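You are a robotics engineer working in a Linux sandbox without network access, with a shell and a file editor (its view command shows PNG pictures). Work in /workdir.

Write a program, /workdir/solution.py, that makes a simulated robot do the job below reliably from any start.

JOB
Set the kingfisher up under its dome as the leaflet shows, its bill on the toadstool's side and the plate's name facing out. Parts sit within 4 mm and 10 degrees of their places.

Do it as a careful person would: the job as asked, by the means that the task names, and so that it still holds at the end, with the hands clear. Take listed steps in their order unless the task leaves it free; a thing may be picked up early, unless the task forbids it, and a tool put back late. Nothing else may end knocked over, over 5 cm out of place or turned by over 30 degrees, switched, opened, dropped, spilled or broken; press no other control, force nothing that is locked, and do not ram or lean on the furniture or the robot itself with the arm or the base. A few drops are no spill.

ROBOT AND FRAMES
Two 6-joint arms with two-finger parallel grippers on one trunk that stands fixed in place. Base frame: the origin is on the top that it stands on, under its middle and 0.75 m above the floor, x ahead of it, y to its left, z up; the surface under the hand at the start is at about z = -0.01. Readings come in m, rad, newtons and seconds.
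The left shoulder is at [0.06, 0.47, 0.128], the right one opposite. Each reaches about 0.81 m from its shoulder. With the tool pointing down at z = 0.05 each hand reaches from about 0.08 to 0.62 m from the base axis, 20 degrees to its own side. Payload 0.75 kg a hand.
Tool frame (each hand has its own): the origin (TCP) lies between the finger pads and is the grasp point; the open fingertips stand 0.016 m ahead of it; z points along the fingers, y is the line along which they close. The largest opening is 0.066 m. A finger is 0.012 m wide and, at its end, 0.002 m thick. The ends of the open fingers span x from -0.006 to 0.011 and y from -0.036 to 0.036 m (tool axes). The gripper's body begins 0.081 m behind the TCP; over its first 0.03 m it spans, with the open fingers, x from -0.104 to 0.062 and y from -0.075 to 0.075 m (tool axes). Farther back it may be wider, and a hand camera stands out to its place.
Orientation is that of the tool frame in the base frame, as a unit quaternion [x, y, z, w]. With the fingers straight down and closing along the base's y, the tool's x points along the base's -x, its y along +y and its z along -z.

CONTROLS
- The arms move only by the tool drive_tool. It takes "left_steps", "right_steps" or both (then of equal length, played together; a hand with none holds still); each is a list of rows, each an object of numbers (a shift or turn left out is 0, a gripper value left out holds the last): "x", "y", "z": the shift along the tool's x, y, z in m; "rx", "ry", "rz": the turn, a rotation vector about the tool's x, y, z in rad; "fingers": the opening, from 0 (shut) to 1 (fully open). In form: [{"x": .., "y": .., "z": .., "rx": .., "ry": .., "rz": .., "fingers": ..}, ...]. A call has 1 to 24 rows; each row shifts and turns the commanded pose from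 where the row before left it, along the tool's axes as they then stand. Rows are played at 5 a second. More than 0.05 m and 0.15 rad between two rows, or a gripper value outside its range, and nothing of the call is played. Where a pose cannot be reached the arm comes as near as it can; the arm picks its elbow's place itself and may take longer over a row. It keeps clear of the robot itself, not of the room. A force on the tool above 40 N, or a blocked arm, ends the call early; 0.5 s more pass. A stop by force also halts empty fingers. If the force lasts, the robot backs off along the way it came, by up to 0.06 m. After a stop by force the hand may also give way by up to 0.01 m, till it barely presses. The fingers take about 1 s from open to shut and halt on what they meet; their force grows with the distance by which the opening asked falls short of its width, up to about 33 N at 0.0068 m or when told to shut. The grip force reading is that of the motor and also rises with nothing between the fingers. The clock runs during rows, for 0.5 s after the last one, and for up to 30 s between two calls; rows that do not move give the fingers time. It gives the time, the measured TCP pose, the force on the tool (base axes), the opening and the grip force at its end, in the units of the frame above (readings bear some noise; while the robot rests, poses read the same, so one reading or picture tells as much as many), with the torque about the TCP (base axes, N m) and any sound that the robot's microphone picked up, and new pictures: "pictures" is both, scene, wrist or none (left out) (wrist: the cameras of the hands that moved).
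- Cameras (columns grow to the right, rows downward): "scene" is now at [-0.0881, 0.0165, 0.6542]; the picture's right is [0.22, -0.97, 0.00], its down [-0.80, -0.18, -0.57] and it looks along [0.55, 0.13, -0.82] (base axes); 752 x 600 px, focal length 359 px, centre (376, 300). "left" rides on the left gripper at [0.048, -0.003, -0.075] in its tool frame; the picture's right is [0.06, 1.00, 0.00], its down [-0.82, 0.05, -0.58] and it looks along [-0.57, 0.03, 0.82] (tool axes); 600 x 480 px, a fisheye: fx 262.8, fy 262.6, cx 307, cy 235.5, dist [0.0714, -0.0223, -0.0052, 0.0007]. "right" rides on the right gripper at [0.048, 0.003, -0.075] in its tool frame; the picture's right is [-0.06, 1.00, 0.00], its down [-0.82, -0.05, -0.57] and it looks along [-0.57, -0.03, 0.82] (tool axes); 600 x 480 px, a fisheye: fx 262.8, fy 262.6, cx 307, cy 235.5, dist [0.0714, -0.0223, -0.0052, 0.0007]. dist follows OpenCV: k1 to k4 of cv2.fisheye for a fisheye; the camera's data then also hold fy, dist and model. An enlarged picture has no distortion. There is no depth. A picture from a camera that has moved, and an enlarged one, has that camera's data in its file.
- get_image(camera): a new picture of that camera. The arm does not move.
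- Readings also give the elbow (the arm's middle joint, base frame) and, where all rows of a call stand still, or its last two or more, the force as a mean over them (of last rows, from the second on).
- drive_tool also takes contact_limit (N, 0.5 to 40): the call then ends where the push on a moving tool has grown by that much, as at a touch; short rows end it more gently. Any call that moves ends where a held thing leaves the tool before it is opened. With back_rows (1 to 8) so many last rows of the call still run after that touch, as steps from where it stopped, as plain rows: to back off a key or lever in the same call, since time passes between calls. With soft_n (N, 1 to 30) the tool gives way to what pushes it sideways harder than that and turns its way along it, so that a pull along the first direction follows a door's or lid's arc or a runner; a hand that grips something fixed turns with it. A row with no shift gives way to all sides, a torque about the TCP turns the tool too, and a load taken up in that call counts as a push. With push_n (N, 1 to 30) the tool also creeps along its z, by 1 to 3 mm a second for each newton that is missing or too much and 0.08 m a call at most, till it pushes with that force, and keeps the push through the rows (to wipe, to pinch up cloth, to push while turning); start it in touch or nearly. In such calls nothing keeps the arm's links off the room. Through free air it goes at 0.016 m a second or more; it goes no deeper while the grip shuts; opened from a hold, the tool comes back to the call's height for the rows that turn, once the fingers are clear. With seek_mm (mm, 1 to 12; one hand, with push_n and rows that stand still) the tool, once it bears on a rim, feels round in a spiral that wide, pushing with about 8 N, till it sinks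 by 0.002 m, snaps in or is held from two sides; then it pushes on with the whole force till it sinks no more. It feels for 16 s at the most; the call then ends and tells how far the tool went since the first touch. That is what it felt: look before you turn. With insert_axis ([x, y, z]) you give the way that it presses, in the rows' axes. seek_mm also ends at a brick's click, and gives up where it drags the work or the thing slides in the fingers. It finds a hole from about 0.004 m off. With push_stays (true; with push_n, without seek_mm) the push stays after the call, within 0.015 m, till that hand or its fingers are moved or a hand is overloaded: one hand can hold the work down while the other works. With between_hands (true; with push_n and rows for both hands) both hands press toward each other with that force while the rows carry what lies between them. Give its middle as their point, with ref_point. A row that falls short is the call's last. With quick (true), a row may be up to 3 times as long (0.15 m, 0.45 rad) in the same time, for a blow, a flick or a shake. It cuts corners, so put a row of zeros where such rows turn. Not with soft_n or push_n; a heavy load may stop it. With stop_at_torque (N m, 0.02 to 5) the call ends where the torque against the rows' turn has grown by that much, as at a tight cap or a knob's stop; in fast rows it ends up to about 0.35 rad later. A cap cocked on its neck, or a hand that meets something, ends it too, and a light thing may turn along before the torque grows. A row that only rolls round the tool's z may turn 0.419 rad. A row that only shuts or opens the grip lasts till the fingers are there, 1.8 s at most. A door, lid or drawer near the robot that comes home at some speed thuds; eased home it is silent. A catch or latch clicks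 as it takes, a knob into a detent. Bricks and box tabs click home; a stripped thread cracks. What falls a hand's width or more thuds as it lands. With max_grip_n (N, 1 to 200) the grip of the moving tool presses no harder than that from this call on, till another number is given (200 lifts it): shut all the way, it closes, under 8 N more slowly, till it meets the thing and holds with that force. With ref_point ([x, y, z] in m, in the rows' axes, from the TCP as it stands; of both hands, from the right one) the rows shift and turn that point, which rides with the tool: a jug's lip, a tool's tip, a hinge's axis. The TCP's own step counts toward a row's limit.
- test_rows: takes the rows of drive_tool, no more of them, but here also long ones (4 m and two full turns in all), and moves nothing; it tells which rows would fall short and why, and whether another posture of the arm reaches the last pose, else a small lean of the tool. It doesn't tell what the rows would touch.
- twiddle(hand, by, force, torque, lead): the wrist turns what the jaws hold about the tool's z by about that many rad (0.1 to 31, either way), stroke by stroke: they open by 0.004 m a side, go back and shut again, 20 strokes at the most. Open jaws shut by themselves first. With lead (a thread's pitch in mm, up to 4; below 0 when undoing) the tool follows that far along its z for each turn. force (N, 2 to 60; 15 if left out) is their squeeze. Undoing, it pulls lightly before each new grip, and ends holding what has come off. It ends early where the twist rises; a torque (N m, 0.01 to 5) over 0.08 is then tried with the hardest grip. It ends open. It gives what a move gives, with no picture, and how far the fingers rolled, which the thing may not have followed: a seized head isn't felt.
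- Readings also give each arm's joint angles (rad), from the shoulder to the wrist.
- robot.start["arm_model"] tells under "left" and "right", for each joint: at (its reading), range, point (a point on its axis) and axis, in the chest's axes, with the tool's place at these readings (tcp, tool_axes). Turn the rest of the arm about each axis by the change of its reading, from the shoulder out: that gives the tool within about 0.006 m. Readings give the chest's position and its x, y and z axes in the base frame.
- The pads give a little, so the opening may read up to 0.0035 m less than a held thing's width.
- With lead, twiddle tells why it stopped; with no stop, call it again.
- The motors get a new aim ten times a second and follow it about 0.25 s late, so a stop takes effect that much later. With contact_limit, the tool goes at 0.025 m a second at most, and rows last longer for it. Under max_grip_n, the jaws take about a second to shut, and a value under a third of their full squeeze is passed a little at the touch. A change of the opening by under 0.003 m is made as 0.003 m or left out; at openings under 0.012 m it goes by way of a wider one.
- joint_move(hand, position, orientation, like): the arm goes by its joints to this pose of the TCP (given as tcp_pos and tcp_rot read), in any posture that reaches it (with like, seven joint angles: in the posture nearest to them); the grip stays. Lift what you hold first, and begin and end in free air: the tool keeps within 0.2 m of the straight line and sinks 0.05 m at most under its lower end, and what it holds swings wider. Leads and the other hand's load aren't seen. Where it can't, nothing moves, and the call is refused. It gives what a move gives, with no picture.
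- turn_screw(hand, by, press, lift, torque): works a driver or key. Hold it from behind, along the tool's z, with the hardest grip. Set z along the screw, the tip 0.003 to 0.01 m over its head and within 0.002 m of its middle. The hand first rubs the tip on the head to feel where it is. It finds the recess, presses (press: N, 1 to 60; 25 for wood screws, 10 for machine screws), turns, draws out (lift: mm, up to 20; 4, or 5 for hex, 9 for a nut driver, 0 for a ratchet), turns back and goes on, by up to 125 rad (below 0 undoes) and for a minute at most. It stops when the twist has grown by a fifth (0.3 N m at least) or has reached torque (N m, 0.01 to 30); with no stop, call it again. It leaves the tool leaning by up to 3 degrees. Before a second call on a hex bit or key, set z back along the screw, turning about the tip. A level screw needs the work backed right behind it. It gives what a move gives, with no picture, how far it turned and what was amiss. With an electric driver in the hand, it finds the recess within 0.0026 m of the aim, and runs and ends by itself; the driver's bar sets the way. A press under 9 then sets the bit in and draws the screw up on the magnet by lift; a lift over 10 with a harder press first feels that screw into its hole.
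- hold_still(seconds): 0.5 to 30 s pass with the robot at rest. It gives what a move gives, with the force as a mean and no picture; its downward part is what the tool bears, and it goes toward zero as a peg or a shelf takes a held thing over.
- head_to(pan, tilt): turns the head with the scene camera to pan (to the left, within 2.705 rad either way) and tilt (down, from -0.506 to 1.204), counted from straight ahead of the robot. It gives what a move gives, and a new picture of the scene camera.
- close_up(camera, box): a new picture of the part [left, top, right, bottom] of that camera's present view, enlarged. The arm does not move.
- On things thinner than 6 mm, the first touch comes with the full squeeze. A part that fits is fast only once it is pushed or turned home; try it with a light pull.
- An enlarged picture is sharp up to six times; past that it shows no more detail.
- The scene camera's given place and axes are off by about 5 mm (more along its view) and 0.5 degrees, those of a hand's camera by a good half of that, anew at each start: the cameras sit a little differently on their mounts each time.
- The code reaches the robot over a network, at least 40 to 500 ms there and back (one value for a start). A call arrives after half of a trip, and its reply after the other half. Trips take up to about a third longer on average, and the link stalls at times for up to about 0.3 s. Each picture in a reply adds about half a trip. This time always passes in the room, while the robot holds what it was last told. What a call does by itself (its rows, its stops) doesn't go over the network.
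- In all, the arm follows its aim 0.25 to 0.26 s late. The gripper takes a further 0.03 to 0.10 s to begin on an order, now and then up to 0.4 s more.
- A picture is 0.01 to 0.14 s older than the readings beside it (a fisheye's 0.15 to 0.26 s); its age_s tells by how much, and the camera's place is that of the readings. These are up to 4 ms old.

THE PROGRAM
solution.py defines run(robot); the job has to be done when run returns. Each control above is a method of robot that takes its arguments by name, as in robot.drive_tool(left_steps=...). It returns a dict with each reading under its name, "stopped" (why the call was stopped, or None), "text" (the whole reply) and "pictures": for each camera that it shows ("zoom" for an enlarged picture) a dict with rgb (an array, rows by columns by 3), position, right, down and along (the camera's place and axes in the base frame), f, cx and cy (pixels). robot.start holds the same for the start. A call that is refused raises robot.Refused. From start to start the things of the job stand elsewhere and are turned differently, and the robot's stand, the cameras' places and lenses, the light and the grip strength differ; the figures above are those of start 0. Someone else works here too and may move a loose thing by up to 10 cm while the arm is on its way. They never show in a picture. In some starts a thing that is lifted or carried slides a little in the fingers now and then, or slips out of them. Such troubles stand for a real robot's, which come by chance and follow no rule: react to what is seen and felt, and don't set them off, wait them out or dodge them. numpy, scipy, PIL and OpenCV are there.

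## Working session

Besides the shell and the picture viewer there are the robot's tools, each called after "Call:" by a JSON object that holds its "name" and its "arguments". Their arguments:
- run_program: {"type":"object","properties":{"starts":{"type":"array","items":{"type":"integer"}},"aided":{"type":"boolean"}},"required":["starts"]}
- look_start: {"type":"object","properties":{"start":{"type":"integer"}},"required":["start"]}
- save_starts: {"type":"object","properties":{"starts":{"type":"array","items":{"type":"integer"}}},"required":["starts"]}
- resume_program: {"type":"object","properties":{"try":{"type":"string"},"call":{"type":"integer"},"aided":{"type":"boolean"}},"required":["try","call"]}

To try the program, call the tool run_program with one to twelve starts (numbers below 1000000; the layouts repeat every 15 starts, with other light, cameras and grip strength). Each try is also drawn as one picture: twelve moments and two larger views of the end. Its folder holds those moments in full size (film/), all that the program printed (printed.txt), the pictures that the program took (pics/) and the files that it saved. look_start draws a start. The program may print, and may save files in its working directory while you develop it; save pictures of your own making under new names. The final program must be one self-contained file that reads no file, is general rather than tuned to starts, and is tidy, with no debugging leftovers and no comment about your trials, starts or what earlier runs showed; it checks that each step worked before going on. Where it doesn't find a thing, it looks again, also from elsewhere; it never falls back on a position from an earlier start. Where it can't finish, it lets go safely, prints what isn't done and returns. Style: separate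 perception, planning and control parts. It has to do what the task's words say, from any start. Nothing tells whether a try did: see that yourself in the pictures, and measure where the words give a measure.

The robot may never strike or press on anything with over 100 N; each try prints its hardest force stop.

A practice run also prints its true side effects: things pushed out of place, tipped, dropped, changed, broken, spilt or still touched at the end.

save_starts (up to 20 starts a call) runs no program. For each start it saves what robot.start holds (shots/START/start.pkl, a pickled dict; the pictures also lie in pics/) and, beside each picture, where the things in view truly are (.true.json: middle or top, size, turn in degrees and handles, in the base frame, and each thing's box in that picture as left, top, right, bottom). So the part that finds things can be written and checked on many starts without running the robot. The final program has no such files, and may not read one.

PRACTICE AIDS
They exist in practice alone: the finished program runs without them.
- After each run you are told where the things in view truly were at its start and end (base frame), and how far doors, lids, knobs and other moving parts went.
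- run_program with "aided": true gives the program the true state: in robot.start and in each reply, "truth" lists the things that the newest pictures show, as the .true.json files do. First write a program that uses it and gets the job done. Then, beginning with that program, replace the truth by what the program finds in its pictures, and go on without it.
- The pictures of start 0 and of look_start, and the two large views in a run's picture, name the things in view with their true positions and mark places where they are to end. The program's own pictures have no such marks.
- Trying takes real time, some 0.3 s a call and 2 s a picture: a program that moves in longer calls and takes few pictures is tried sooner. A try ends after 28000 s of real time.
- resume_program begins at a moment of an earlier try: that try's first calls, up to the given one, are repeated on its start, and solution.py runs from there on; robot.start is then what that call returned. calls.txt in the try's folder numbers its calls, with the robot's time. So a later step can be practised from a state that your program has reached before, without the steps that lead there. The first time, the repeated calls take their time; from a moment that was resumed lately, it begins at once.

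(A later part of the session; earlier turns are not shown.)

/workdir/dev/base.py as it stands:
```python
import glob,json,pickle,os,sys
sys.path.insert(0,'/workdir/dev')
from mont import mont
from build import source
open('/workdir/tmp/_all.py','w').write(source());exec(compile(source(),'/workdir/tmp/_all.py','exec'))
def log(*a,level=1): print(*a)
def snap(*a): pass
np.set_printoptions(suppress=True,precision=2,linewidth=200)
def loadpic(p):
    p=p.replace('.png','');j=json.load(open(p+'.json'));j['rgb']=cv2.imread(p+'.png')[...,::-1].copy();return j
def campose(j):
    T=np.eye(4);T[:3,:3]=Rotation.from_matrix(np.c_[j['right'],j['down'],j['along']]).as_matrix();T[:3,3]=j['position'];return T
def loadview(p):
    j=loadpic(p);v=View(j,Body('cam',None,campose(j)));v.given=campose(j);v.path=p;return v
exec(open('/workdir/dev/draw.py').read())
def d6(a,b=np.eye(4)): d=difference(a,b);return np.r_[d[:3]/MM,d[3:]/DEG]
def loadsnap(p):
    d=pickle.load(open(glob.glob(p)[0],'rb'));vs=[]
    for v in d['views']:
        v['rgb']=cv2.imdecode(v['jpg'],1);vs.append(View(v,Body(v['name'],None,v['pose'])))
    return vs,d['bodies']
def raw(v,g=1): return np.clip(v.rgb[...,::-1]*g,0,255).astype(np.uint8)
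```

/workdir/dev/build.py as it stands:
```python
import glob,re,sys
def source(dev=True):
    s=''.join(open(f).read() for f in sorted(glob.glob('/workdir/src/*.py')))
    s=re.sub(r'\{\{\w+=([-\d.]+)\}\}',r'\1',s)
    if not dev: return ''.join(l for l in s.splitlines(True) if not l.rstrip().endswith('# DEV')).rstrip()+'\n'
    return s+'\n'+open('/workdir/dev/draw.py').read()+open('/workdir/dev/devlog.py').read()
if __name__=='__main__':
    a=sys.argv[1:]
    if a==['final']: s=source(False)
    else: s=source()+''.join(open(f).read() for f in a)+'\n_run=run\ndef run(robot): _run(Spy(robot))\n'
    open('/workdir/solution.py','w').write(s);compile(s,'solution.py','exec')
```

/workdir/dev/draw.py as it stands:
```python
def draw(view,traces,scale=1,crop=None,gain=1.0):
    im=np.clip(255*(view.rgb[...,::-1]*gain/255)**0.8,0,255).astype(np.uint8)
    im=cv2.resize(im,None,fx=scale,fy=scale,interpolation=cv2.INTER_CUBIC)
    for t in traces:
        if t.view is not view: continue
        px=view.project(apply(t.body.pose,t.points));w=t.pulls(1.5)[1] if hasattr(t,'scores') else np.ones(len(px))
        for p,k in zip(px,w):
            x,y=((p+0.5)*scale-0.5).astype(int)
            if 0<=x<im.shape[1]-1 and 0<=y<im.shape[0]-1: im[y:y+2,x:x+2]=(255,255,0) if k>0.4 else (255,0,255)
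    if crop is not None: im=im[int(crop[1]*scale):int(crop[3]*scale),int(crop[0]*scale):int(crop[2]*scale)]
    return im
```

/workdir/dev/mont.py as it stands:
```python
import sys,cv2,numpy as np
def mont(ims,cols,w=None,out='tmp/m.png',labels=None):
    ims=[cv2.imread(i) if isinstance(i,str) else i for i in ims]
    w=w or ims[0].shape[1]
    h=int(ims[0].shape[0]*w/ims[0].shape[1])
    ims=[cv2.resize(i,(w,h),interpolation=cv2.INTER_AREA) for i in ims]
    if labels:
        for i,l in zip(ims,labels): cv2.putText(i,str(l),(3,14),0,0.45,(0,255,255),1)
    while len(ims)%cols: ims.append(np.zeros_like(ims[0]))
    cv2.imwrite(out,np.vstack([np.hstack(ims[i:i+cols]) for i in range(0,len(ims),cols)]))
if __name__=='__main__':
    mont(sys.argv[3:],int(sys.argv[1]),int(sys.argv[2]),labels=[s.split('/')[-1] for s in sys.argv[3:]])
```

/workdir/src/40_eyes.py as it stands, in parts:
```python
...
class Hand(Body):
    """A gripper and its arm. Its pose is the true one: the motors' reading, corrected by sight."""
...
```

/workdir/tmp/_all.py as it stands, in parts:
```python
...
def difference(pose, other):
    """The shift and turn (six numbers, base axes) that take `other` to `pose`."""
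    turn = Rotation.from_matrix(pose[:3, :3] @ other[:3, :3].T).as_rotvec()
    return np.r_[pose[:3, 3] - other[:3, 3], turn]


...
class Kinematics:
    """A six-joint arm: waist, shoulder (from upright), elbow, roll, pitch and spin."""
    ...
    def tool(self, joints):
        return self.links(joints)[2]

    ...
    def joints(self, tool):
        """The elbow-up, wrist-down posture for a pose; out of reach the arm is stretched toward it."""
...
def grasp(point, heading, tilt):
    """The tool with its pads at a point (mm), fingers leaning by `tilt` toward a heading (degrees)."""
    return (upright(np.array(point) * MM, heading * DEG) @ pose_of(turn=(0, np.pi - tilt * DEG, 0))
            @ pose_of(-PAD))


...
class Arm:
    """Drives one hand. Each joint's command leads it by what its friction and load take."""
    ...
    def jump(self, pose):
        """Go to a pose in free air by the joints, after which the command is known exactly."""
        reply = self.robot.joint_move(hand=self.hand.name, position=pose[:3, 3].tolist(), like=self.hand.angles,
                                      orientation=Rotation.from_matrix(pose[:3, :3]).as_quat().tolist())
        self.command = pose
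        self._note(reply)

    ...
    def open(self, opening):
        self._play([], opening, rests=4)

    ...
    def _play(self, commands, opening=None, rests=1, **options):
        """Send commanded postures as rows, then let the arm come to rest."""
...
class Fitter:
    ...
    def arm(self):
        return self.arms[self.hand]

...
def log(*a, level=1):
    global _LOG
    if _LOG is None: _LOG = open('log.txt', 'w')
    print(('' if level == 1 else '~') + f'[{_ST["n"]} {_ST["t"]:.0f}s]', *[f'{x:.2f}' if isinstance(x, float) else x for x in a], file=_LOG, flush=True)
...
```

View /workdir/runs/011_start0/film.png

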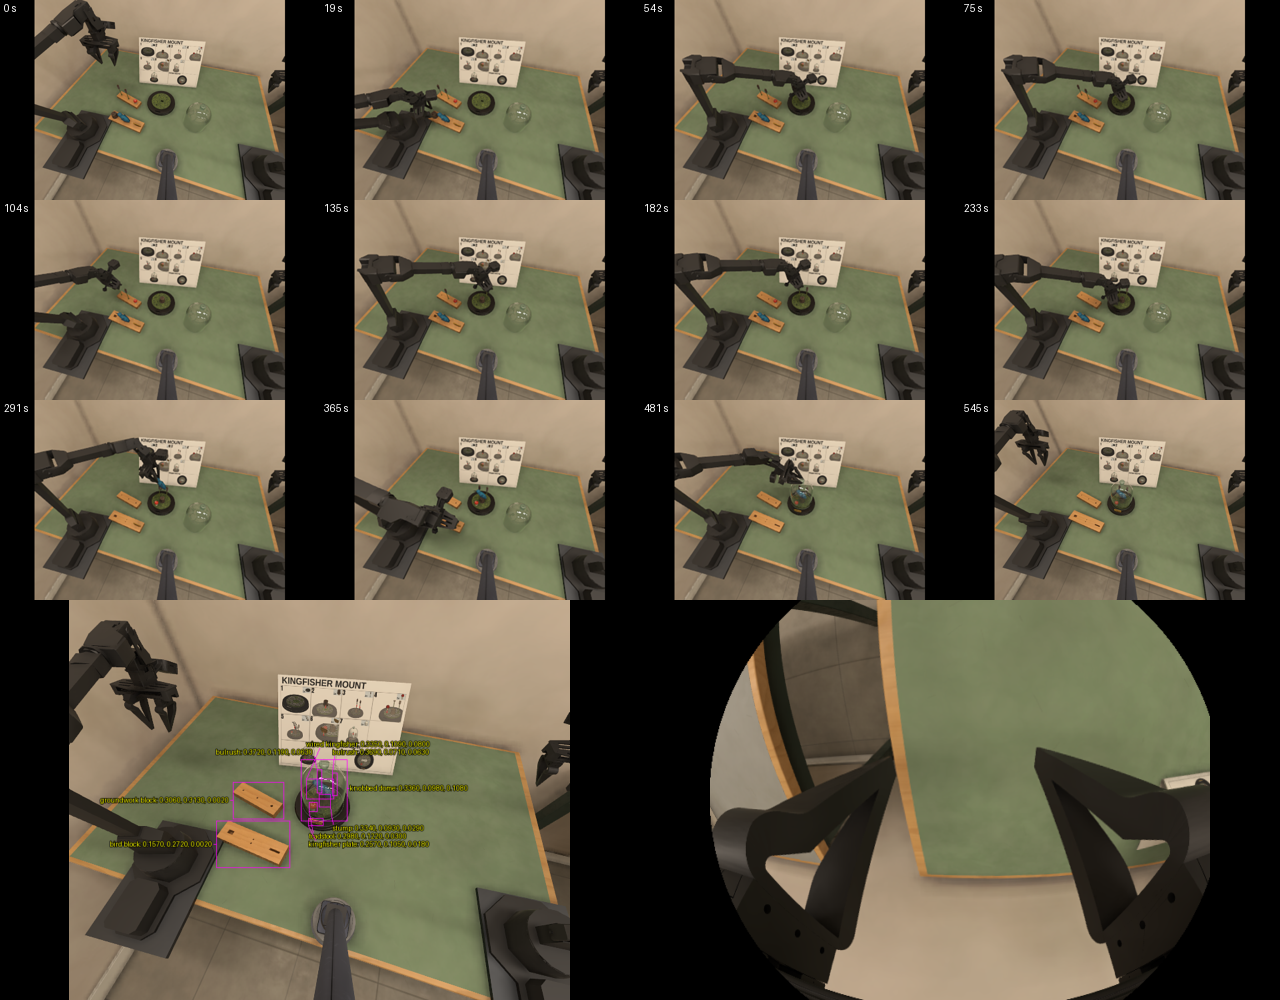

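```bash
cd /workdir && cat > dev/lg <<'E'
#!/bin/bash
# usage: lg RUN from to [pattern]
f=$(ls -d runs/$1*/ | tail -1)log.txt
sed 's/np.float64//g; s/  */ /g; s/\[ /[/g; s/ \]/]/g; s/\. / /g; s/\.\]/]/g' $f | awk -v a=${2:-0} -v b=${3:-99999} -v all=${ALL:-0} '{t=$1; if (substr(t,1,1)=="~" && !all) next; gsub(/[^0-9]/,"",t); if (t+0>=a && t+0<=b) print}' | grep -E "${4:-.}" | sed -E 's/^(~?)\[([0-9]+) [0-9]+s\]/\1\2/' | cut -c1-${W:-160}
E
chmod +x dev/lg; dev/lg 011_start0 290 999 | sed 's/ at / /; s/corr//'; echo; dev/lg 011_start1 0 999 'RESULT|FAIL|REPLY'
```

```text
291 seat dome 0.10 [-36.9 11.2 101.5 -61.1 47.1 -94]
295 dome sup [49 81 76 81] [2.5 -1.5 123.7 -1.5 2.3 103.4] held [0.2 1 182]  [-3.6 -9.7 -3.7 -5.7 2 5] 27.00 [8.5 -7.1 1.4]
300 dome sup [37 78 77 86] [-0.7 0.6 66.1 1.5 -1.6 105.3] held [0.3 1 182]  [-1.1 -4.2 -5.6 -4.4 1.8 5.9] 27.00 [0 -1.1 -7.8]
300 line 63.70 [0.7 0.5 73.1]
304 dome sup [54 73 79 85] [-0.9 3.4 9.1 -0.1 -0 106.3] held [-0.1 0.2 181.4]  [-2.3 -6.4 -4.9 -3.1 1.7 5.1] 27.00 [8.8 -5 -3.9]
304 line 10.00 [3.5 0 16.1]
311 dome sup [52 67 80 86] [-1.5 -0.2 1.7 0.4 0.3 105.6] held [-0.1 0.3 181.5]  [-2.3 -6.2 -5 -3.5 1.6 5.3] 27.00 [-7.4 4.6 -6.1]
311 line 2.50 [0.2 1.5 8.7]
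314 dome sup [51 68 80 86] [-0.1 -0.4 2 0.3 0.4 105.3] held [-0.2 0.4 181.6]  [-2.3 -6.3 -5 -3.8 1.6 5.5] 27.00 [-6.9 5.9 -6.3]
314 line 2.50 [-0.3 0.2 9]
317 dome sup [55 71 86 86] [1 1.1 -4.7 0.2 0.1 105.7] held [-0 0.3 181.5]  [-2.8 -6.7 -4.8 -3.7 1.6 5.3] 27.00 [0.8 0 0.6]
317 lower 2.50 [0.8 -1.2 2.3]
320 dome sup [55 71 87 86] [1.5 1.2 -5.8 0.6 0.4 105.9] held [0 0.4 181.5]  [-2.1 -6.6 -4.9 -3.6 1.5 5.2] 27.00 [2.4 1.4 4.4]
320 lower -1.00 [0.8 -1.8 1.2]
323 dome sup [55 71 87 86] [1.7 1.1 -5.4 0.8 0.7 105.9] held [-0 0.3 181.4]  [-2 -6.9 -4.7 -3.9 1.4 5.3] 27.00 [1.8 2.3 7.8]
323 lower -2.00 [0.6 -1.9 1.6]
327 dome sup [55 71 86 64] [1.6 5.8 -13.4 2.9 -1.2 107.1] held [16.8 37.8 219.9]  [-2.7 -7.5 -6.1 -2.2 2.2 4.6] 38.10 [5.8 -5.7 0]
327 RESULT dome False [1.6 5.8 -6.4 2.9 -1.2 107.1]
327 grip dome left 0.15 [-37.5 23.5 80.2 -41.7 72.4 -89.8] tilt 45.00
330 dome sup [59 82] [3.6 -1 -9.9 -0.8 -0 107.1] held [19.4 29 227.9]  [-3.9 -2.1 -4.1 0.5 2.5 3.3] 50.00 [-6.7 3.6 -2.7]
333 dome sup [56 88] [1.6 0.8 -8.1 -0.9 -0.4 107] held [14.5 12.7 200.2]  [-5.6 -1.7 -5.9 1.6 3 2.2] 50.00 [1.8 0.2 3.5]
336 dome sup [39 85] [1.6 1.1 -7 0.8 0 106.9] held [-0.5 -0.3 182.6]  [-1.2 -2.5 -3.7 1.5 1.6 2.1] 50.00 [0.6 0.1 3.8]
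336 FAILURE the plinth is not where it was
340 REPLY get_image {'taken': ''}
341 plinth [338.8 104.8 14 0.5 0 -77.6] [('plinth', 0.72), ('stump', 0.2), ('bulrush', 0.01), ('bulrush', 0.04), ('toadstool', 0.07), ('bird', 0.21), ('plate', 
342 groundwork block [308.5 318.2 9.3 -0.1 -0.7 71.4] [('groundwork block', 0.89)]
343 bird block [158.9 275.8 9.1 -0.1 -0.6 79.5] [('bird block', 0.86)]
343 leaflet 0.55 [509.4 95.1 -17.1 -0.1 0.3 -84.3]
344 dome 0.87 [338.6 103.2 9.1 0.2 -0.9 29.3]
344 RESULT dome True [1.5 -0.5 2.1 0.3 -0.5 106.9]

3 REPLY get_image {'taken': ''}
48 RESULT stump True [1 -1.2 -1.6 0.5 -0.3 0.5]
82 RESULT bulrush True [0.7 0.5 -1.3 0.3 0.1 -30.9]
128 RESULT bulrush True [-0.1 0.5 -0.7 -0.5 0.2 -29.5]
169 RESULT toadstool True [-0.9 -1 2.2 0.5 -0.4 -15.5]
301 FAILURE the bird does not go in
305 REPLY get_image {'taken': ''}
309 RESULT bird False [-404.4 2.2 141.7 4.4 -9.7 43]
350 FAILURE the bird is not where it was
354 REPLY get_image {'taken': ''}
358 RESULT bird False [-3.2 -1.7 2.9 -3.7 1.9 -2.9]
358 FAILURE there is no way to take the bird
361 REPLY get_image {'taken': ''}
365 RESULT bird False [-2.9 -1.7 2.7 -3.6 2.6 -2.7]
365 FAILURE there is no way to take the bird
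368 REPLY get_image {'taken': ''}
372 RESULT bird False [-2.6 -1.7 2.6 -3.7 2.9 -2.5]
372 FAILURE there is no way to take the bird
375 REPLY get_image {'taken': ''}
379 RESULT bird False [-2.6 -1.8 2.3 -3.8 2.9 -2.7]
379 FAILURE there is no way to take the bird
382 REPLY get_image {'taken': ''}
386 RESULT bird False [-2.3 -1.7 2.5 -3.9 3.5 -2.5]
```

```bash
cd /workdir && dev/lg 011_start1 169 232 'sup|grip|seat' | sed 's/ at / /; s/corr//'; ls runs/011_start1/snap | grep jpg | sed -n 55,72p | tr '\n' ' '
cat > dev/sn.py <<'E'
import sys,glob,cv2,numpy as np
# usage: sn.py RUN height n1 n2 ...
run=sorted(glob.glob(f'/workdir/runs/{sys.argv[1]}*/'))[-1];h=int(sys.argv[2]);ims=[]
for n in sys.argv[3:]:
    for f in sorted(glob.glob(f'{run}snap/{int(n):04d}_*.jpg'))[:1]:
        i=cv2.imread(f);i=cv2.resize(i,(int(i.shape[1]*h/i.shape[0]),h),interpolation=cv2.INTER_AREA);cv2.putText(i,n,(4,18),0,.6,(255,255,255),2);ims.append(i)
rows=[[]]
for i in ims:
    if sum(x.shape[1] for x in rows[-1])+i.shape[1]>1700 and rows[-1]: rows.append([])
    rows[-1].append(i)
rows=[np.hstack(r) for r in rows];W=max(r.shape[1] for r in rows)
cv2.imwrite('/workdir/tmp/m.png',np.vstack([np.pad(r,((0,0),(0,W-r.shape[1]),(0,0))) for r in rows]))
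E
```

```text
169 toadstool sup [66 58] [-20.9 -39 2.2 0.5 -0.4 -15.5] held [-9.7 -9.8 64.8]  [1.3 -4.4 8.9 0.5 -0.3 -1] 34.70 [1.1 -2.8 -5.6]
169 grip bird left 0.09 [13.6 -9.3 134.9 -35 67 122.2] tilt 28.00
172 bird sup [87 48] [0.1 0.1 0.1 -0.1 -5.8 0.3] held [-48.8 7.9 120.5]  [3.9 -0.6 10.5 -0.1 0.2 -0.3] 45.70 [-1.2 -1.4 0.4]
175 bird sup [84 46] [0.8 0.1 -0.9 0.1 -5.4 0] held [-34.4 0.1 85.7]  [4.4 -0.4 10.3 -0.2 0.3 -0.2] 45.70 [-1 1.4 4]
179 bird sup [82 48] [0.7 0.1 -0.5 -0 -5.3 0.2] held [-18.8 0.2 58.7]  [4 -0.6 10.3 -0.1 0.3 -0.3] 45.70 [6.5 -0.6 -3.5]
182 bird sup [85 54] [0.8 0.5 19 -0.5 -4.9 -0.3] held [-20.2 -0 59.3]  [4.1 -0.7 10.4 -0.1 0.2 -0.3] 21.40 [1.9 -1 -6.5]
182 seat bird 0.05 [-41.3 16.8 96.7 -29 50.3 66]
185 bird sup [77 72 58] [-0.5 -5.7 141 1.1 -0.8 0.9] held [-20.2 -0.1 59.3]  [2.2 -1.6 9.5 -0 -0.6 -0.9] 21.40 [-5.4 4.4 -2.1]
188 bird sup [81 77 57] [-1.6 -0.2 79.8 -0.4 -0.2 -0.1] held [-20.1 -0.1 59.2]  [2.2 -0.8 9.6 0.1 -0.6 -0.9] 21.40 [-3 3.1 1.9]
190 bird sup [83 76 58] [-0.4 -0.9 57.6 -0.7 -0.5 -0.2] held [-20 -0.1 59.2]  [1.7 -0.7 9.8 0.2 -0.6 -1] 21.40 [0.8 -0.4 3.9]
197 bird sup [83 83 78 75 56 61] [-1 0.5 47.8 -0.6 0.1 0.2] held [-19.8 -0.1 59]  [2.4 -0.9 9.7 0.2 -0.8 -0.9] 21.40 [0.8 -0.2 3.3]
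203 bird sup [82 83 82 78 59 61] [-0 0.2 48.4 -0.7 -0 0.2] held [-19.6 -0.1 59]  [2 -0.8 9.8 0.2 -0.6 -0.9] 21.40 [1.5 -1 -3.4]
205 bird sup [83 81 53] [0.5 0.3 42 -0.7 -0 0.1] held [-20 -0.1 59.2]  [1.8 -0.9 9.8 0.3 -0.5 -0.9] 21.40 [1.2 0.1 3.9]
207 bird sup [81 72 53] [18.6 -0.3 33.5 -0.5 -10.9 -0.9] held [-26.8 -0.4 63.8]  [2.1 -1 9.7 0.3 -0.5 -0.9] 21.40 [-0.4 -1.1 4.7]
210 bird sup [81 82 78 68 51 14] [19.2 -0.5 40.2 -0.9 -11 -0.5] held [-27.3 -0.3 64.2]  [2 -1 9.9 0.3 -0.6 -0.9] 21.40 [-0.1 -1.1 -6.1]
217 bird sup [82 83 74 76 46 27] [-3.3 -3.6 52.5 -1.8 0.1 -0.5] held [-22.7 -0.1 61.1]  [0.7 -1.9 10.1 0.1 -1.1 -0.9] 21.40 [-6.9 5.7 -3]
220 bird sup [82 83 77 74 46 31] [0.1 -0 48.8 -2.5 0.2 -1.2] held [-22.7 -0.1 61]  [1 -1.8 9.7 0.2 -1.2 -0.9] 21.40 [-6 6 -1.5]
222 bird sup [80 80 54] [6.9 4.7 46.8 0.1 -4.3 -0.8] held [-23 -0.1 61.6]  [0.8 -1.5 9.9 0.2 -1 -0.9] 21.40 [0.8 0.1 8.9]
225 bird sup [82 83 79 81 53 62] [-7.8 5.7 54.8 -0.3 6.4 -0.2] held [-19.7 -0 58.9]  [0.4 -1.4 10.2 0.5 -0.8 -0.9] 21.40 [0 -0.7 -5.1]
230 bird sup [83 82 80 79 54 63] [-0.7 0.1 47.9 0.2 0 -0] held [-19.8 -0 59]  [1.4 -1.2 9.8 0.3 -0.8 -0.9] 21.40 [-6.4 5 -2.2]
232 bird sup [82 75 56] [13.8 -0 42.7 1 -7.9 -0.6] held [-25 -0.3 62.7]  [1.2 -1.2 9.9 0.3 -0.7 -0.9] 21.40 [-0.4 -1.1 3.3]
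0179_bird.jpg 0182_bird.jpg 0185_bird.jpg 0188_bird.jpg 0190_bird.jpg 0197_bird.jpg 0203_bird.jpg 0205_bird.jpg 0207_bird.jpg 0210_bird.jpg 0217_bird.jpg 0220_bird.jpg 0222_bird.jpg 0225_bird.jpg 0230_bird.jpg 0232_bird.jpg 0235_bird.jpg 0242_bird.jpg 
```

```bash
cd /workdir && python3 dev/sn.py 011_start1 480 205 207 210 222 232 350
```

```text
(no output)
```

View /workdir/tmp/m.png

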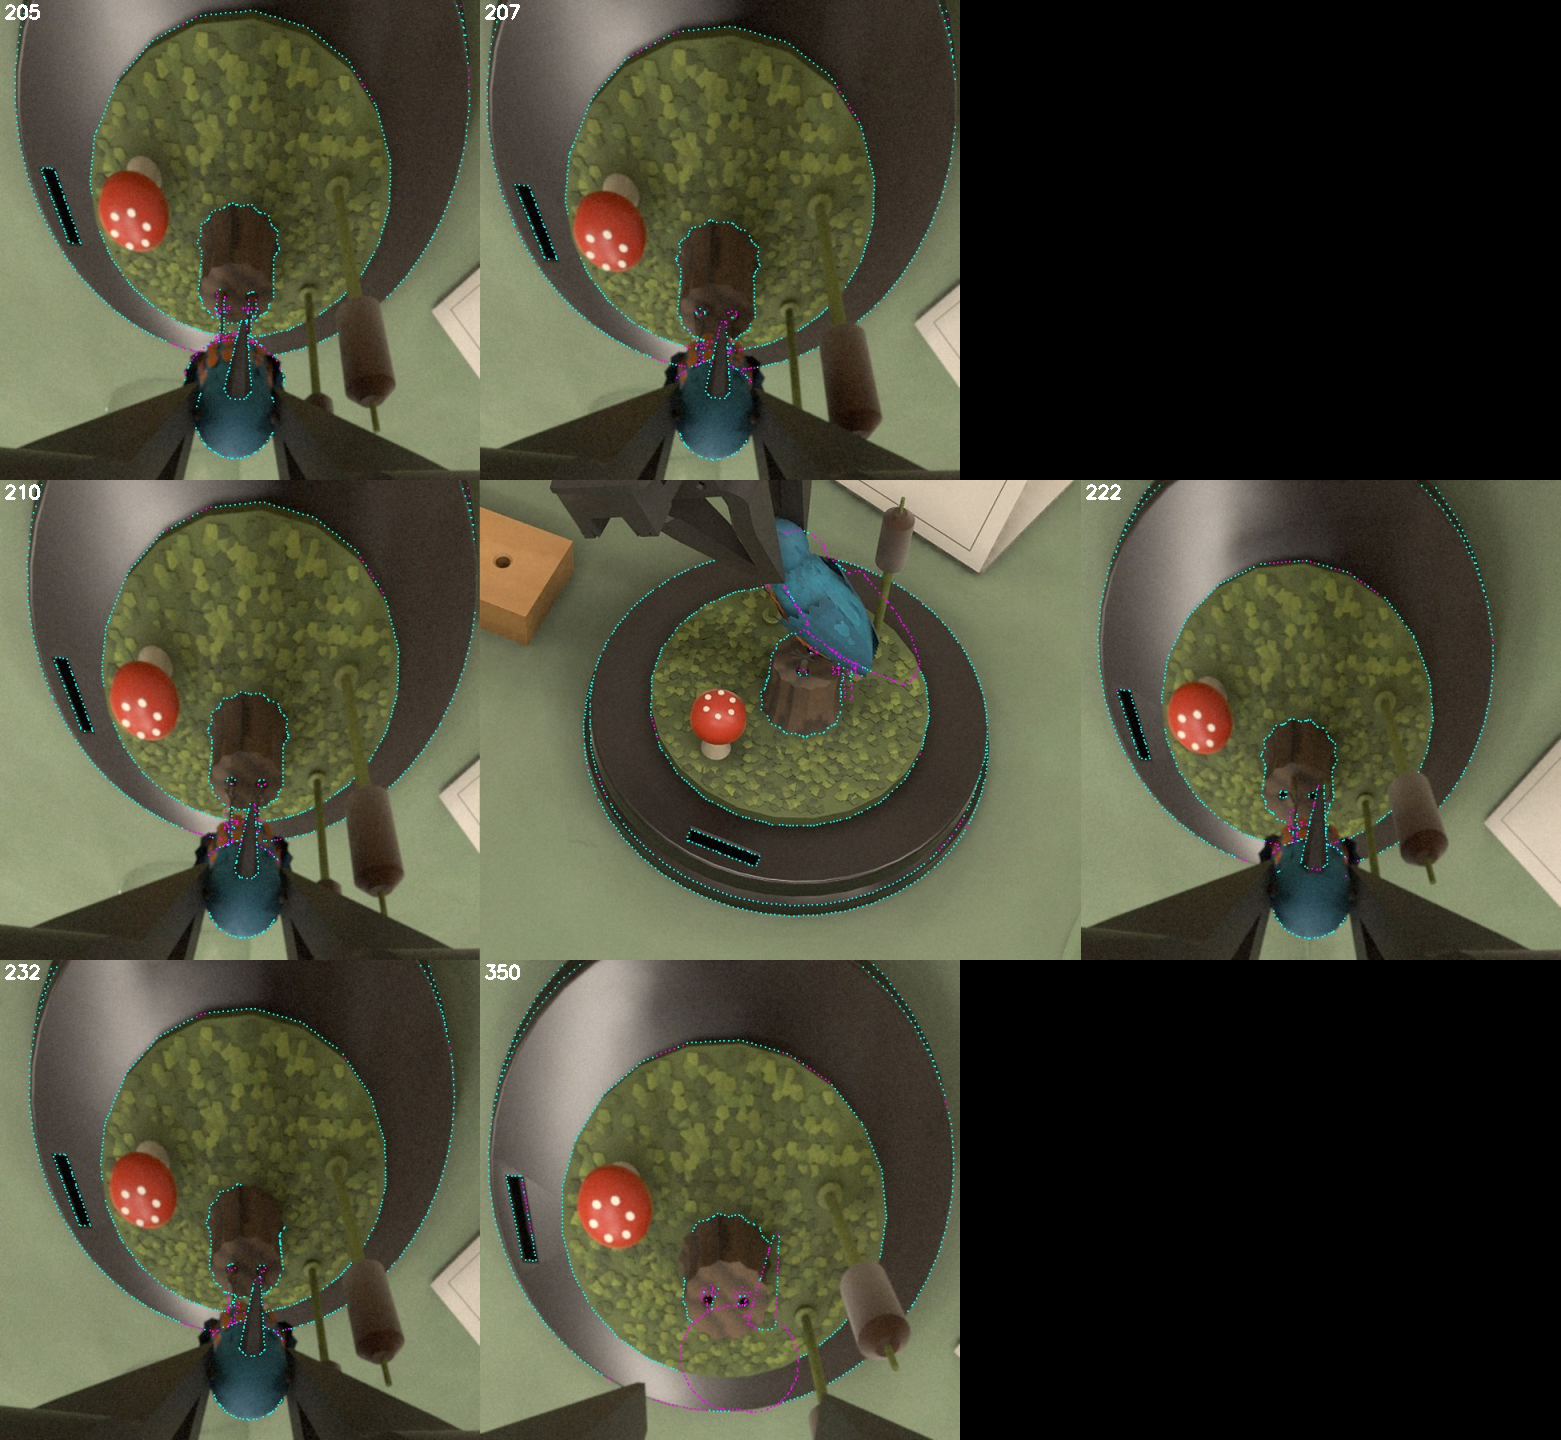

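```bash
cd /workdir && ALL=1 dev/lg 011_start0 76 89 'move|settle' | paste - - | sed 's/~[0-9]* settle//' | cut -c1-190;  ALL=1 dev/lg 011_start0 147 160 'move|settle' | paste - - | sed 's/~[0-9]* settle//' | cut -c1-190
```

```text
~76 move [4 -1.9 -1.1 -3.2 5 -0.1] [-1 1 1 1 -1 -1] [-3.3 0.3 -7.6 -0.8 -0.4 0.3 -1.8 -1.3 -2.2 -3.2 0 1.5]	 [-0.5 -1.5 -0.9] [0 -0.2 -0.3]
~77 move [2.1 0.3 -1.2 3.5 -0.5 0] [1 -1 -1 -1 1 0] [-1.7 -1 -8.4 -3.1 1.6 0.2 1 -2 -2.7 -4.5 3.5 1.5]	 [-1.9 -0.7 -0.4] [-0 0.2 -0.1]
~78 move [0 0.3 -0.8 3.5 0.2 0] [1 0 -1 1 0 0] [-0.3 -0.9 -8.9 -1.7 1.3 0.2 1.8 -1.8 -3.6 -2 3.3 1.5]	 [-0.9 -0.2 -0.1] [-0.1 0.2 0.1]
~79 move [0 0.6 0.1 3.5 -0.1 0] [0 0 0 1 0 0] [-0.3 -0.9 -9.2 0.8 1.3 0.2 1.8 -1.8 -4.1 -0.6 3.3 1.5]	 [-0.9 -0.3 0.2] [-0.1 0.2 0.1]
~80 move [-1.1 -0.1 3.4 -4.8 -2 2] [0 1 0 1 0 0] [-0.3 -0.9 -9.2 3.2 1.3 0.2 1.8 -1.8 -4.1 0.8 3.3 1.5]	 [1.6 0.8 0.8] [0.1 -0.2 0.1]
~83 move [-1.8 -3.8 1 1.3 1.6 -2.6] [-1 0 1 1 -1 -1] [-0.3 -0.9 -9.2 -0.1 1.3 0.2 1.8 -1.9 -4.1 -1.1 3.3 1.5]	 [0.8 0 -1] [0 0 -0]
~84 move [-0.8 -0.2 0.1 1.3 2.1 -1.6] [-1 -1 1 1 1 -1] [-1 -0.9 -8.5 0.8 1.9 -0.8 0.5 -1.9 -3.7 -0.6 4.5 -0.4]	 [0.4 -0.4 0.1] [-0.1 -0 -0]
~85 move [-0.1 0.2 -0.4 -0.8 -1.2 -1.6] [0 0 0 1 1 -1] [-1.3 -1 -8.4 1.7 3.4 -1.5 0 -2 -3.7 -0.1 5.3 -1.5]	 [0.3 0.8 -0.2] [0.1 -0 -0]
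~86 move [0.2 0.2 -0.5 0.1 -1.6 0.4] [0 0 0 0 -1 -1] [-1.3 -1 -8.4 1.1 2.6 -2.1 0 -2 -3.7 -0.4 4.8 -2.7]	 [-0 0.9 -0.3] [0.1 0 0.1]
~87 move [0 0 0 0 -1.6 0] [0 0 0 0 -1 0] [-1.3 -1 -8.4 1.1 1.9 -2 0 -2 -3.7 -0.4 3.7 -2.4]	 [-0 0.9 -0.3] [0.1 0 0.1]
~147 move [1 2 -0.2 -0.1 1.7 3.1] [-1 1 1 0 -1 -1] [-2 -5 -5.8 2.8 2.5 -10.5 -0.5 -6 -2.7 7.8 3.2 -6.9]	 [-0.1 -0.7 0.9] [-0.2 -0.1 0.1]
~148 move [1.1 1.7 -5.5 0.3 2.4 0.2] [1 1 0 0 1 1] [-1.6 -3.6 -5.9 2.8 3.2 -9.3 0.2 -5.2 -2.8 7.8 4.4 -4.7]	 [-1.3 0.9 -0.9] [0.1 0.1 -0]
~149 move [1.1 -3 0.3 0 -4 -0] [1 1 -1 0 1 0] [-0.8 -2.4 -5.9 2.8 4.9 -9.1 0.7 -4.5 -2.8 7.8 5.4 -4.6]	 [-1.2 0.6 -1.4] [0.3 0.3 -0]
~150 move [0.5 2.3 -1.6 -2.2 7.9 5] [1 -1 0 0 -1 0] [0 -4.5 -5.8 2.8 2.1 -9.1 1.1 -5.7 -2.5 7.8 3.8 -4.6]	 [1 -1.3 1] [-0.4 -0.3 0.2]
~151 move [-2.2 1.4 0.4 2.2 7.3 -1.8] [0 1 -1 -1 1 1] [0.4 -3.5 -5.8 2.8 5.3 -9.1 1.4 -4.1 -2.5 7.8 9.3 -4.6]	 [1.6 -1.4 1.1] [-0.5 -0.2 0.1]
~154 move [1.8 -0.2 -3.8 -5.8 1.5 5.1] [-1 -1 1 0 -1 -1] [0.4 -2.6 -5.7 3.7 10.3 -10.4 1.4 -3.5 -2.2 9.4 12.2 -5.4]	 [-0.6 1 -1.2] [0.2 -0.1 0]
~155 move [-0.3 0.2 0.2 -5.6 -2.5 2.1] [1 0 -1 -1 1 1] [1.1 -2.6 -8.3 3.7 10.9 -8.3 2.6 -3.6 -3.7 9.4 13.3 -1.8]	 [0.5 1 -0.1] [0.2 -0.1 -0]
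~156 move [-0.5 0.6 1.3 -1.2 -2.6 -1.9] [0 0 0 -1 -1 1] [0.9 -2.6 -8.2 1.5 9.2 -6.9 2.5 -3.6 -3.6 5.4 12.3 -1]	 [0.5 0.3 0.6] [0.1 -0.1 -0.1]
~157 move [-3.3 0.9 -0.4 7.4 2.9 -11.9] [0 0 1 -1 -1 -1] [0.9 -2.6 -8.2 1 8.1 -8.2 2.5 -3.6 -3.6 4.6 10.5 -1.7]	 [1.1 -0.2 0.8] [-0.3 -0 -0.2]
~158 move [-2 -0.1 -2.1 1.4 -2.9 4.1] [-1 1 0 1 1 -1] [0.9 -2.6 -8.5 3.9 9.3 -12.9 2.5 -3.6 -3.8 9.7 12.5 -10]	 [-0.6 1.7 -1] [0.2 0.3 0.4]
```

```bash
cd /workdir && cat dev/exp4.py; ls runs/010_start0; sed -n '157,158p' runs/011_start0/calls.txt | cut -c1-900; ALL=1 W=400 dev/lg 011_start0 0 999 'move' | awk 'NR%12==0' | sed -E 's/ move \[[^]]*\] \[[^]]*\]//'
```

```text
PAD=np.array([2.5,0,9])*MM
def grasp(point,heading,tilt):
    T=upright(np.array(point)*MM,heading*DEG)@pose_of(turn=(0,np.pi-tilt*DEG,0));return T@pose_of(-PAD)
def run(robot):
    hand=Hand(robot,'left');arm=Arm(robot,hand);c=arm.chain
    T=grasp((335,99,140),-94,28);arm.reset(T)
    last=[None]
    def rep(t):
        r=arm.reply;cur=(np.delete(r['left_joint angles'],2),hand.joints.copy(),hand.reading.pose.copy(),np.array(r['left_elbow']))
        if last[0]: l=last[0];log(t,((cur[0]-l[0])*1000).round().astype(int),(cur[1]-l[1])*1000,difference(cur[2],l[2])*1000,(cur[3]-l[3])*1000)
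        last[0]=cur
    for i in range(6): arm._play([],rests=2);rep('zero')
    for i in range(10): arm._play([raised(arm.command,-.0005)]);rep('down')
    for i in range(8):
        q=c.joints(arm.command,hand.joints);q[1]+=.012*(-1)**(i+1);arm._play([c.tool(q)]);rep('sh')
    for i in range(8):
        q=c.joints(arm.command,hand.joints);q[0]+=.002;arm._play([c.tool(q)]);rep('wa')
calls.txt
film
film.png
log.txt
pics
printed.txt
solution.py
157 242.8 s drive_tool
158 244.2 s drive_tool
~29 [-1.2 -0.7 -0.8 1.8 -3.9 -4.3 0.4 -0.2 0.7 -1.3 -3.3 -3]
~47 [0.2 -1.4 -3.4 1.7 -4.1 1.9 1.6 -1.5 1.6 0.1 -2.6 0.8]
~74 [-3.3 -1.9 -6.2 5.9 0.3 -2.1 -1.8 -2.6 -1.5 0.7 1.3 -2.6]
~92 [-1.3 -1 -8.4 1.1 1.3 -2 0 -2 -3.7 -0.4 2.6 -2.4]
~120 [0.1 -3.1 -7.5 0 2.9 -5.7 2.9 -3.8 -1.7 3.7 5.5 -1.7]
~145 [-2.3 -3.1 -8.2 5.2 3.9 -16.9 -1.1 -4.9 -4 12 5.7 -10.6]
~162 [1.1 -2.6 -10.4 -0.9 9.3 -7.7 2.9 -3.6 -7.2 7 12.5 -0.8]
~189 [0.7 -3.1 -9.8 -1.8 7.7 -10.9 3.5 -3.8 -6.9 1.5 9.7 -9.8]
~218 [-1.3 0.2 -9.1 -4.4 4.8 -0.8 0.8 0 -7.2 -6.8 3.8 -3.4]
~243 [3.8 -0 -8.4 5.4 7.1 6.4 5.2 0.2 -6 3.2 9 3.2]
~261 [1.6 -1.7 -9.5 2.9 6.9 2.8 2.1 -2.5 -6.1 4.7 10.6 3.7]
~284 [-0.5 2.9 -13.6 8.9 5.4 -12.5 -1.5 1.9 -14.8 4.5 3.8 -19.9]
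~307 [-5.2 -3.6 -14.3 7.5 1.2 -20.3 -6.8 -7.3 -16.2 2.6 -4.2 -21.9]
~337 [-3.3 1.7 -10.7 2.6 5 -12 -4.6 0.8 -10.9 -4.3 1.1 -14.7]
```

```bash
cd /workdir && cat > dev/exp5.py <<'E'
def run(robot):
    hand=Hand(robot,'left');arm=Arm(robot,hand);c=arm.kinematics
    T=grasp((300,120,160),-20,20);arm.jump(T);q0=c.joints(T);rec=[]
    def go(tag,*dq,rests=1):
        arm._play([q0+np.array(d)/1000 for d in dq],rests=rests);rec.append((tag,np.array(dq[-1]) if dq else rec[-1][1],(hand.joints-q0)*1000,(np.delete(hand.angles,2)*c.signs+c.zero-q0)*1000))
    one=np.ones(6)
    for i in range(6): go('up',-50*one,-25*one,-10*one,0*one);go('dn',50*one,25*one,10*one,0*one)
    for i in range(4): go('up',-50*one,-25*one,-10*one,0*one);go('rest');go('rest')
    for j in (0,3,4,5):
        go('up',-50*one,-25*one,-10*one,0*one)
        for d in list(range(2,14,2))+list(range(10,-14,-2)): go(f'j{j}',np.eye(6)[j]*d)
    for i in range(3): arm.jump(T);go('Jup',-50*one,-25*one,-10*one,0*one);go('dn',50*one,25*one,10*one,0*one)
    _pk.dump(rec,open('rec.pkl','wb'))
E
python3 dev/build.py dev/exp5.py
```

```text
(no output)
```

Call:
{"name": "run_program", "arguments": {"starts": [0]}}

```text
start 0: the program ran to its end; ended at 137 s after 110 calls; force stops 0; side effects: none; picture: runs/012_start0/film.png
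truly, at the start (base frame, m): stump middle [0.17, 0.345, 0.023], turned -101.0 degrees; bulrush middle [0.326, 0.369, 0.057], turned -109.0 degrees; bulrush middle [0.306, 0.312, 0.057], turned -109.0 degrees; toadstool middle [0.287, 0.255, 0.024], turned -109.0 degrees; wired kingfisher middle [0.159, 0.287, 0.042], turned -101.0 degrees; kingfisher plate middle [0.142, 0.197, 0.019], turned -101.0 degrees; knobbed dome middle [0.246, -0.123, 0.085], turned -120.0 degrees; groundwork block middle [0.306, 0.312, 0.002], turned -109.0 degrees; bird block middle [0.156, 0.271, 0.002], turned -101.0 degrees; mossy plinth middle [0.335, 0.099, 0.005], turned -94.0 degrees; kingfisher leaflet middle [0.595, 0.097, 0.123], turned -84.0 degrees
truly, at the end (base frame, m): stump middle [0.17, 0.345, 0.023], turned -101.0 degrees; bulrush middle [0.326, 0.369, 0.057], turned -109.0 degrees; bulrush middle [0.306, 0.312, 0.057], turned -109.0 degrees; toadstool middle [0.287, 0.255, 0.024], turned -109.0 degrees; wired kingfisher middle [0.159, 0.287, 0.042], turned -101.0 degrees; kingfisher plate middle [0.142, 0.197, 0.019], turned -101.0 degrees; knobbed dome middle [0.246, -0.123, 0.085], turned -120.0 degrees; mossy plinth middle [0.335, 0.099, 0.005], turned -94.0 degrees; groundwork block middle [0.306, 0.312, 0.002], turned -109.0 degrees; bird block middle [0.156, 0.271, 0.002], turned -101.0 degrees; kingfisher leaflet middle [0.595, 0.097, 0.123], turned -84.0 degrees
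```

```bash
cd /workdir && python3 - <<'E'
import pickle,glob,numpy as np
rec=pickle.load(open(sorted(glob.glob('runs/*/rec.pkl'))[-1],'rb'))
f=lambda a:','.join(f'{x:.0f}' for x in a)
for tag in ('up','dn','rest','Jup'): print(tag,' | '.join(f(r[2]) for r in rec if r[0]==tag))
for j in (0,3,4,5):
    R=[r for r in rec if r[0]==f'j{j}'];print('cmd',j,f([r[1][j] for r in R]))
    for k in range(6): print('  ',k,f([r[2][k]-R[0][2][k]*(k!=j) for r in R]))
E
```

```text
up -3,-2,2,-3,-4,3 | -4,-4,3,-5,-2,-6 | 1,0,3,-7,-7,7 | -3,1,2,-8,-6,3 | -4,-5,11,-2,-6,-0 | -3,-3,1,-8,1,-4 | -5,-7,6,-2,-2,-0 | -1,1,-2,-5,-1,5 | 1,-2,-3,-8,-0,3 | 1,-0,2,-6,-7,7 | -7,-2,-1,1,1,-0 | -8,1,-6,-2,1,-4 | 0,-2,-4,-9,1,8 | -5,-2,-1,1,1,-4
dn 4,35,13,1,12,10 | 2,36,8,-2,15,5 | 7,40,12,-4,3,7 | -0,28,19,1,7,-2 | 3,30,22,-2,3,7 | 4,36,10,-2,15,5 | 6,42,7,-2,12,7 | 7,40,7,-2,4,8 | 2,38,8,-1,5,5
rest -5,-8,6,-2,-2,-0 | -5,-8,6,-2,-2,-0 | -1,1,-2,-4,-1,5 | -1,1,-2,-4,-1,5 | 1,-2,-3,-8,-0,3 | 1,-2,-3,-8,-0,3 | 1,-0,2,-6,-7,7 | 1,-0,2,-6,-7,7
Jup 2,5,-3,-9,-6,8 | -2,1,-4,-10,-1,5 | -4,3,-5,-3,-4,1
cmd 0 2,4,6,8,10,12,10,8,6,4,2,0,-2,-4,-6,-8,-10,-12
   0 -3,-1,1,5,8,9,9,8,8,5,3,-0,-2,-4,-6,-6,-9,-9
   1 0,-0,0,-0,-0,4,5,4,5,7,7,7,6,7,7,6,7,7
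   2 0,-0,-1,-0,-0,-1,-1,-1,-1,-1,-1,-1,-1,-1,-1,-1,-1,-1
   3 0,-0,-0,-2,-2,-2,-2,-2,-3,-3,-3,0,-0,-0,2,-2,-2,-2
   4 0,-0,-1,-0,0,3,3,3,4,7,6,6,7,7,7,6,6,6
   5 0,-0,-0,1,5,1,0,-4,1,1,1,1,1,-0,-2,3,3,3
cmd 3 2,4,6,8,10,12,10,8,6,4,2,0,-2,-4,-6,-8,-10,-12
   0 0,4,4,4,4,4,4,4,4,4,3,4,4,4,4,5,5,5
   1 0,0,3,3,3,3,3,3,3,3,4,3,3,3,3,3,3,3
   2 0,1,1,1,1,1,1,1,1,1,2,5,5,5,5,5,5,5
   3 -2,-2,5,5,5,5,5,5,5,5,3,1,1,1,1,-12,-12,-12
   4 0,-0,6,6,6,6,6,6,6,6,6,5,5,5,5,5,5,5
   5 0,4,4,4,4,4,4,4,4,4,4,4,4,4,4,7,7,7
cmd 4 2,4,6,8,10,12,10,8,6,4,2,0,-2,-4,-6,-8,-10,-12
   0 0,0,-0,-0,-0,-0,-0,-0,-0,-0,-0,-1,-2,-2,-2,-2,-2,-2
   1 0,0,-1,-0,0,0,0,0,3,3,3,3,3,3,3,4,4,4
   2 0,0,4,4,4,4,4,4,3,3,3,4,3,3,3,4,4,4
   3 0,0,1,7,7,7,7,7,7,7,7,9,9,9,9,10,10,10
   4 -0,-0,1,6,11,11,11,11,12,12,12,5,5,5,5,-1,-1,-1
   5 0,0,0,-5,-5,-5,-5,-5,-5,-5,-5,-12,-12,-12,-12,-12,-12,-12
cmd 5 2,4,6,8,10,12,10,8,6,4,2,0,-2,-4,-6,-8,-10,-12
   0 0,0,1,1,1,1,1,1,3,3,3,3,3,3,3,3,3,3
   1 0,3,3,3,3,3,3,3,2,2,3,4,4,4,4,4,4,4
   2 0,0,0,0,0,0,0,0,-0,-0,-0,0,0,0,0,0,0,0
   3 0,0,-2,-2,-2,-2,-2,-2,-3,-3,-3,-3,-3,-3,-3,-3,-3,-3
   4 0,1,1,1,1,1,1,1,0,0,0,6,6,6,6,6,6,6
   5 -4,-4,7,7,7,7,7,7,10,10,10,7,7,7,3,3,3,-0
```

```bash
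cd /workdir && cat > tmp/a.py <<'E'
import sys;sys.path.insert(0,'dev')
from base import *
s=pickle.load(open('shots/0/start.pkl','rb'));c=Kinematics(s['arm_model']['left'],s['chest position']);T=grasp((300,120,160),-20,20);q0=c.joints(T)
rec=pickle.load(open(sorted(glob.glob('runs/*/rec.pkl'))[-1],'rb'))
f=lambda a:','.join(f'{x:.1f}' for x in a)
print(q0)
for tag in ('up','dn'): print(tag,'\n'.join(f(difference(c.tool(q0+r[2]/1000),T)*1000)+'   '+f(r[2]-r[3]) for r in rec if r[0]==tag))
for tag in ('j3','j4','j5'): print(tag,' | '.join(f(difference(c.tool(q0+r[2]/1000),c.tool(q0+r[1]/1000))[:3]*1000) for r in rec if r[0]==tag))
E
python3 tmp/a.py
```

```text
[-1.08  0.26  1.54  0.26  1.1  -0.82]
up -1.3,-1.0,0.4,-4.3,0.4,-5.3   -1.3,-0.6,1.0,-0.6,0.8,-0.0
-2.6,-0.7,0.6,-6.6,3.7,2.4   -1.0,-1.8,0.6,-0.5,1.1,-0.0
-0.6,-0.8,-1.0,-4.2,3.6,-5.5   -0.9,-0.2,0.1,-0.4,0.1,0.0
-2.2,-2.0,-1.0,-5.7,5.8,-5.2   0.0,-1.5,0.8,-0.1,1.2,-0.0
-2.8,0.4,-1.4,-1.3,1.8,-5.3   -1.2,-0.5,0.3,-0.5,0.4,0.0
-2.6,-0.9,0.4,-6.1,7.1,2.9   0.1,-0.9,0.1,0.0,0.5,-0.0
-2.8,-0.1,1.1,-4.4,0.4,-4.8   0.2,-0.8,0.2,0.1,0.5,-0.0
-0.6,-1.1,-0.0,-1.9,2.8,-4.2   -0.4,-0.9,1.1,-0.3,1.1,-0.0
-0.4,-1.0,1.5,-7.8,4.5,0.7   -0.3,-1.9,0.8,-0.2,1.4,0.0
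-0.4,-0.9,-0.6,-5.2,2.9,-5.4   -0.6,-0.6,-0.5,-0.2,-0.1,0.0
-2.4,-1.6,1.2,-1.8,-1.6,-6.8   0.0,-0.5,0.4,-0.0,0.5,-0.0
-2.4,-3.3,1.6,-6.5,0.5,-3.0   -0.5,-1.3,-0.1,-0.2,0.5,-0.0
-1.0,-1.3,1.7,-6.3,4.5,-4.9   0.3,-0.2,0.3,0.1,0.3,0.0
-1.5,-1.0,1.1,-2.8,-1.2,-0.6   0.5,-0.3,0.4,0.2,0.4,0.0
dn -0.5,5.1,-19.3,55.4,25.8,-2.7   -0.0,-0.6,0.1,-0.0,0.4,0.0
-1.1,4.1,-18.7,53.1,28.6,2.2   0.5,-1.1,0.6,0.2,0.9,0.0
0.5,3.5,-21.0,48.1,29.0,2.2   -0.2,-0.5,1.0,-0.2,0.9,-0.0
-2.4,5.0,-18.2,47.1,24.4,3.6   0.0,-0.8,-0.6,0.1,-0.1,-0.0
-1.8,5.5,-20.3,50.0,26.8,-2.3   -0.8,-0.3,0.7,-0.4,0.5,0.0
-0.7,4.7,-19.2,53.9,29.2,3.7   0.1,-0.9,-0.1,0.1,0.4,0.0
0.8,3.9,-20.4,54.5,28.7,3.1   -0.7,-0.3,0.8,-0.4,0.6,-0.0
1.6,2.9,-19.4,46.4,25.0,1.5   0.4,-0.5,-0.6,0.2,-0.2,0.0
-0.4,2.2,-19.0,46.0,24.6,-1.0   0.1,-0.6,0.7,-0.0,0.8,-0.0
j3 -2.5,-3.2,1.5 | -1.7,-2.2,0.9 | -1.3,-1.0,-0.4 | -1.6,-1.1,-0.5 | -1.9,-1.3,-0.6 | -2.2,-1.4,-0.7 | -1.9,-1.3,-0.6 | -1.6,-1.1,-0.5 | -1.3,-1.0,-0.4 | -0.9,-0.8,-0.3 | -1.1,-0.7,-1.0 | -1.3,0.1,-1.7 | -1.1,0.2,-1.7 | -0.8,0.3,-1.6 | -0.5,0.5,-1.5 | -1.7,-0.1,-1.9 | -1.4,0.1,-1.8 | -1.0,0.2,-1.7
j4 -1.1,-0.8,0.1 | -0.9,-1.1,0.1 | -1.4,-0.3,-1.0 | -0.5,0.7,-0.9 | -0.9,1.1,-1.3 | -0.8,0.8,-1.2 | -0.9,1.1,-1.3 | -1.0,1.5,-1.3 | -1.0,1.7,-2.1 | -1.1,2.0,-2.2 | -1.3,2.4,-2.3 | -1.0,1.6,-2.4 | -1.2,1.8,-2.5 | -1.3,2.2,-2.6 | -1.4,2.5,-2.7 | -1.3,1.9,-2.8 | -1.4,2.3,-2.9 | -1.6,2.6,-3.0
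j5 -1.6,-0.7,0.6 | -1.5,-0.6,-0.7 | -1.7,-0.6,-0.8 | -1.7,-0.6,-0.8 | -1.7,-0.6,-0.8 | -1.7,-0.6,-0.8 | -1.7,-0.6,-0.8 | -1.7,-0.6,-0.8 | -1.0,-0.3,-0.5 | -1.0,-0.3,-0.5 | -1.0,-0.3,-0.6 | -1.3,0.8,-1.4 | -1.3,0.8,-1.4 | -1.3,0.8,-1.4 | -1.3,0.8,-1.4 | -1.3,0.8,-1.4 | -1.3,0.8,-1.4 | -1.3,0.8,-1.4
```

```bash
cd /workdir && cat > dev/exp5.py <<'E'
def run(robot):
    hand=Hand(robot,'left');arm=Arm(robot,hand);c=arm.kinematics
    T=grasp((300,120,160),-20,20);arm.jump(T);q0=c.joints(T);rec=[]
    def go(tag,*dq,rests=1,**k):
        arm._play([q0+np.array(d)/1000 for d in dq],rests=rests,**k);rec.append((tag,np.array(dq[-1]) if dq else rec[-1][1],(hand.joints-q0)*1000,(np.delete(hand.angles,2)*c.signs+c.zero-q0)*1000))
    w=np.array([1,-1,1,1,1,1.])
    for st,rows,rests,k in ((.5,1,1,{}),(1,1,1,{}),(2,1,1,{}),(5,1,1,{}),(5,10,1,{}),(5,1,0,{}),(5,1,1,dict(contact_limit=30))):
        go('pre',-90*w,-45*w,-10*w,0*w)
        for i in range(24): go(f'{st}_{rows}_{rests}_{len(k)}',*[w*st*(i+(r+1)/rows) for r in range(rows)],rests=rests,**k)
    _pk.dump(rec,open('rec.pkl','wb'))
E
python3 dev/build.py dev/exp5.py; cat > tmp/a.py <<'E'
import sys;sys.path.insert(0,'dev')
from base import *
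s=pickle.load(open('shots/0/start.pkl','rb'));c=Kinematics(s['arm_model']['left'],s['chest position']);T=grasp((300,120,160),-20,20);q0=c.joints(T)
rec=pickle.load(open(sorted(glob.glob('runs/*/rec.pkl'))[-1],'rb'))
f=lambda a:','.join(f'{x:.0f}' for x in a)
for tag in dict.fromkeys(r[0] for r in rec):
    if tag=='pre': continue
    R=[r for r in rec if r[0]==tag];E=np.array([difference(c.tool(q0+r[2]/1000),c.tool(q0+r[1]/1000))*1000 for r in R])
    print(tag,'sd',E.std(0),'sd diff',np.diff(E,axis=0).std(0));print('   dj0',f(np.diff([r[3][0] for r in R])),'  dj5',f(np.diff([r[3][5] for r in R])))
E
```

```text
(no output)
```

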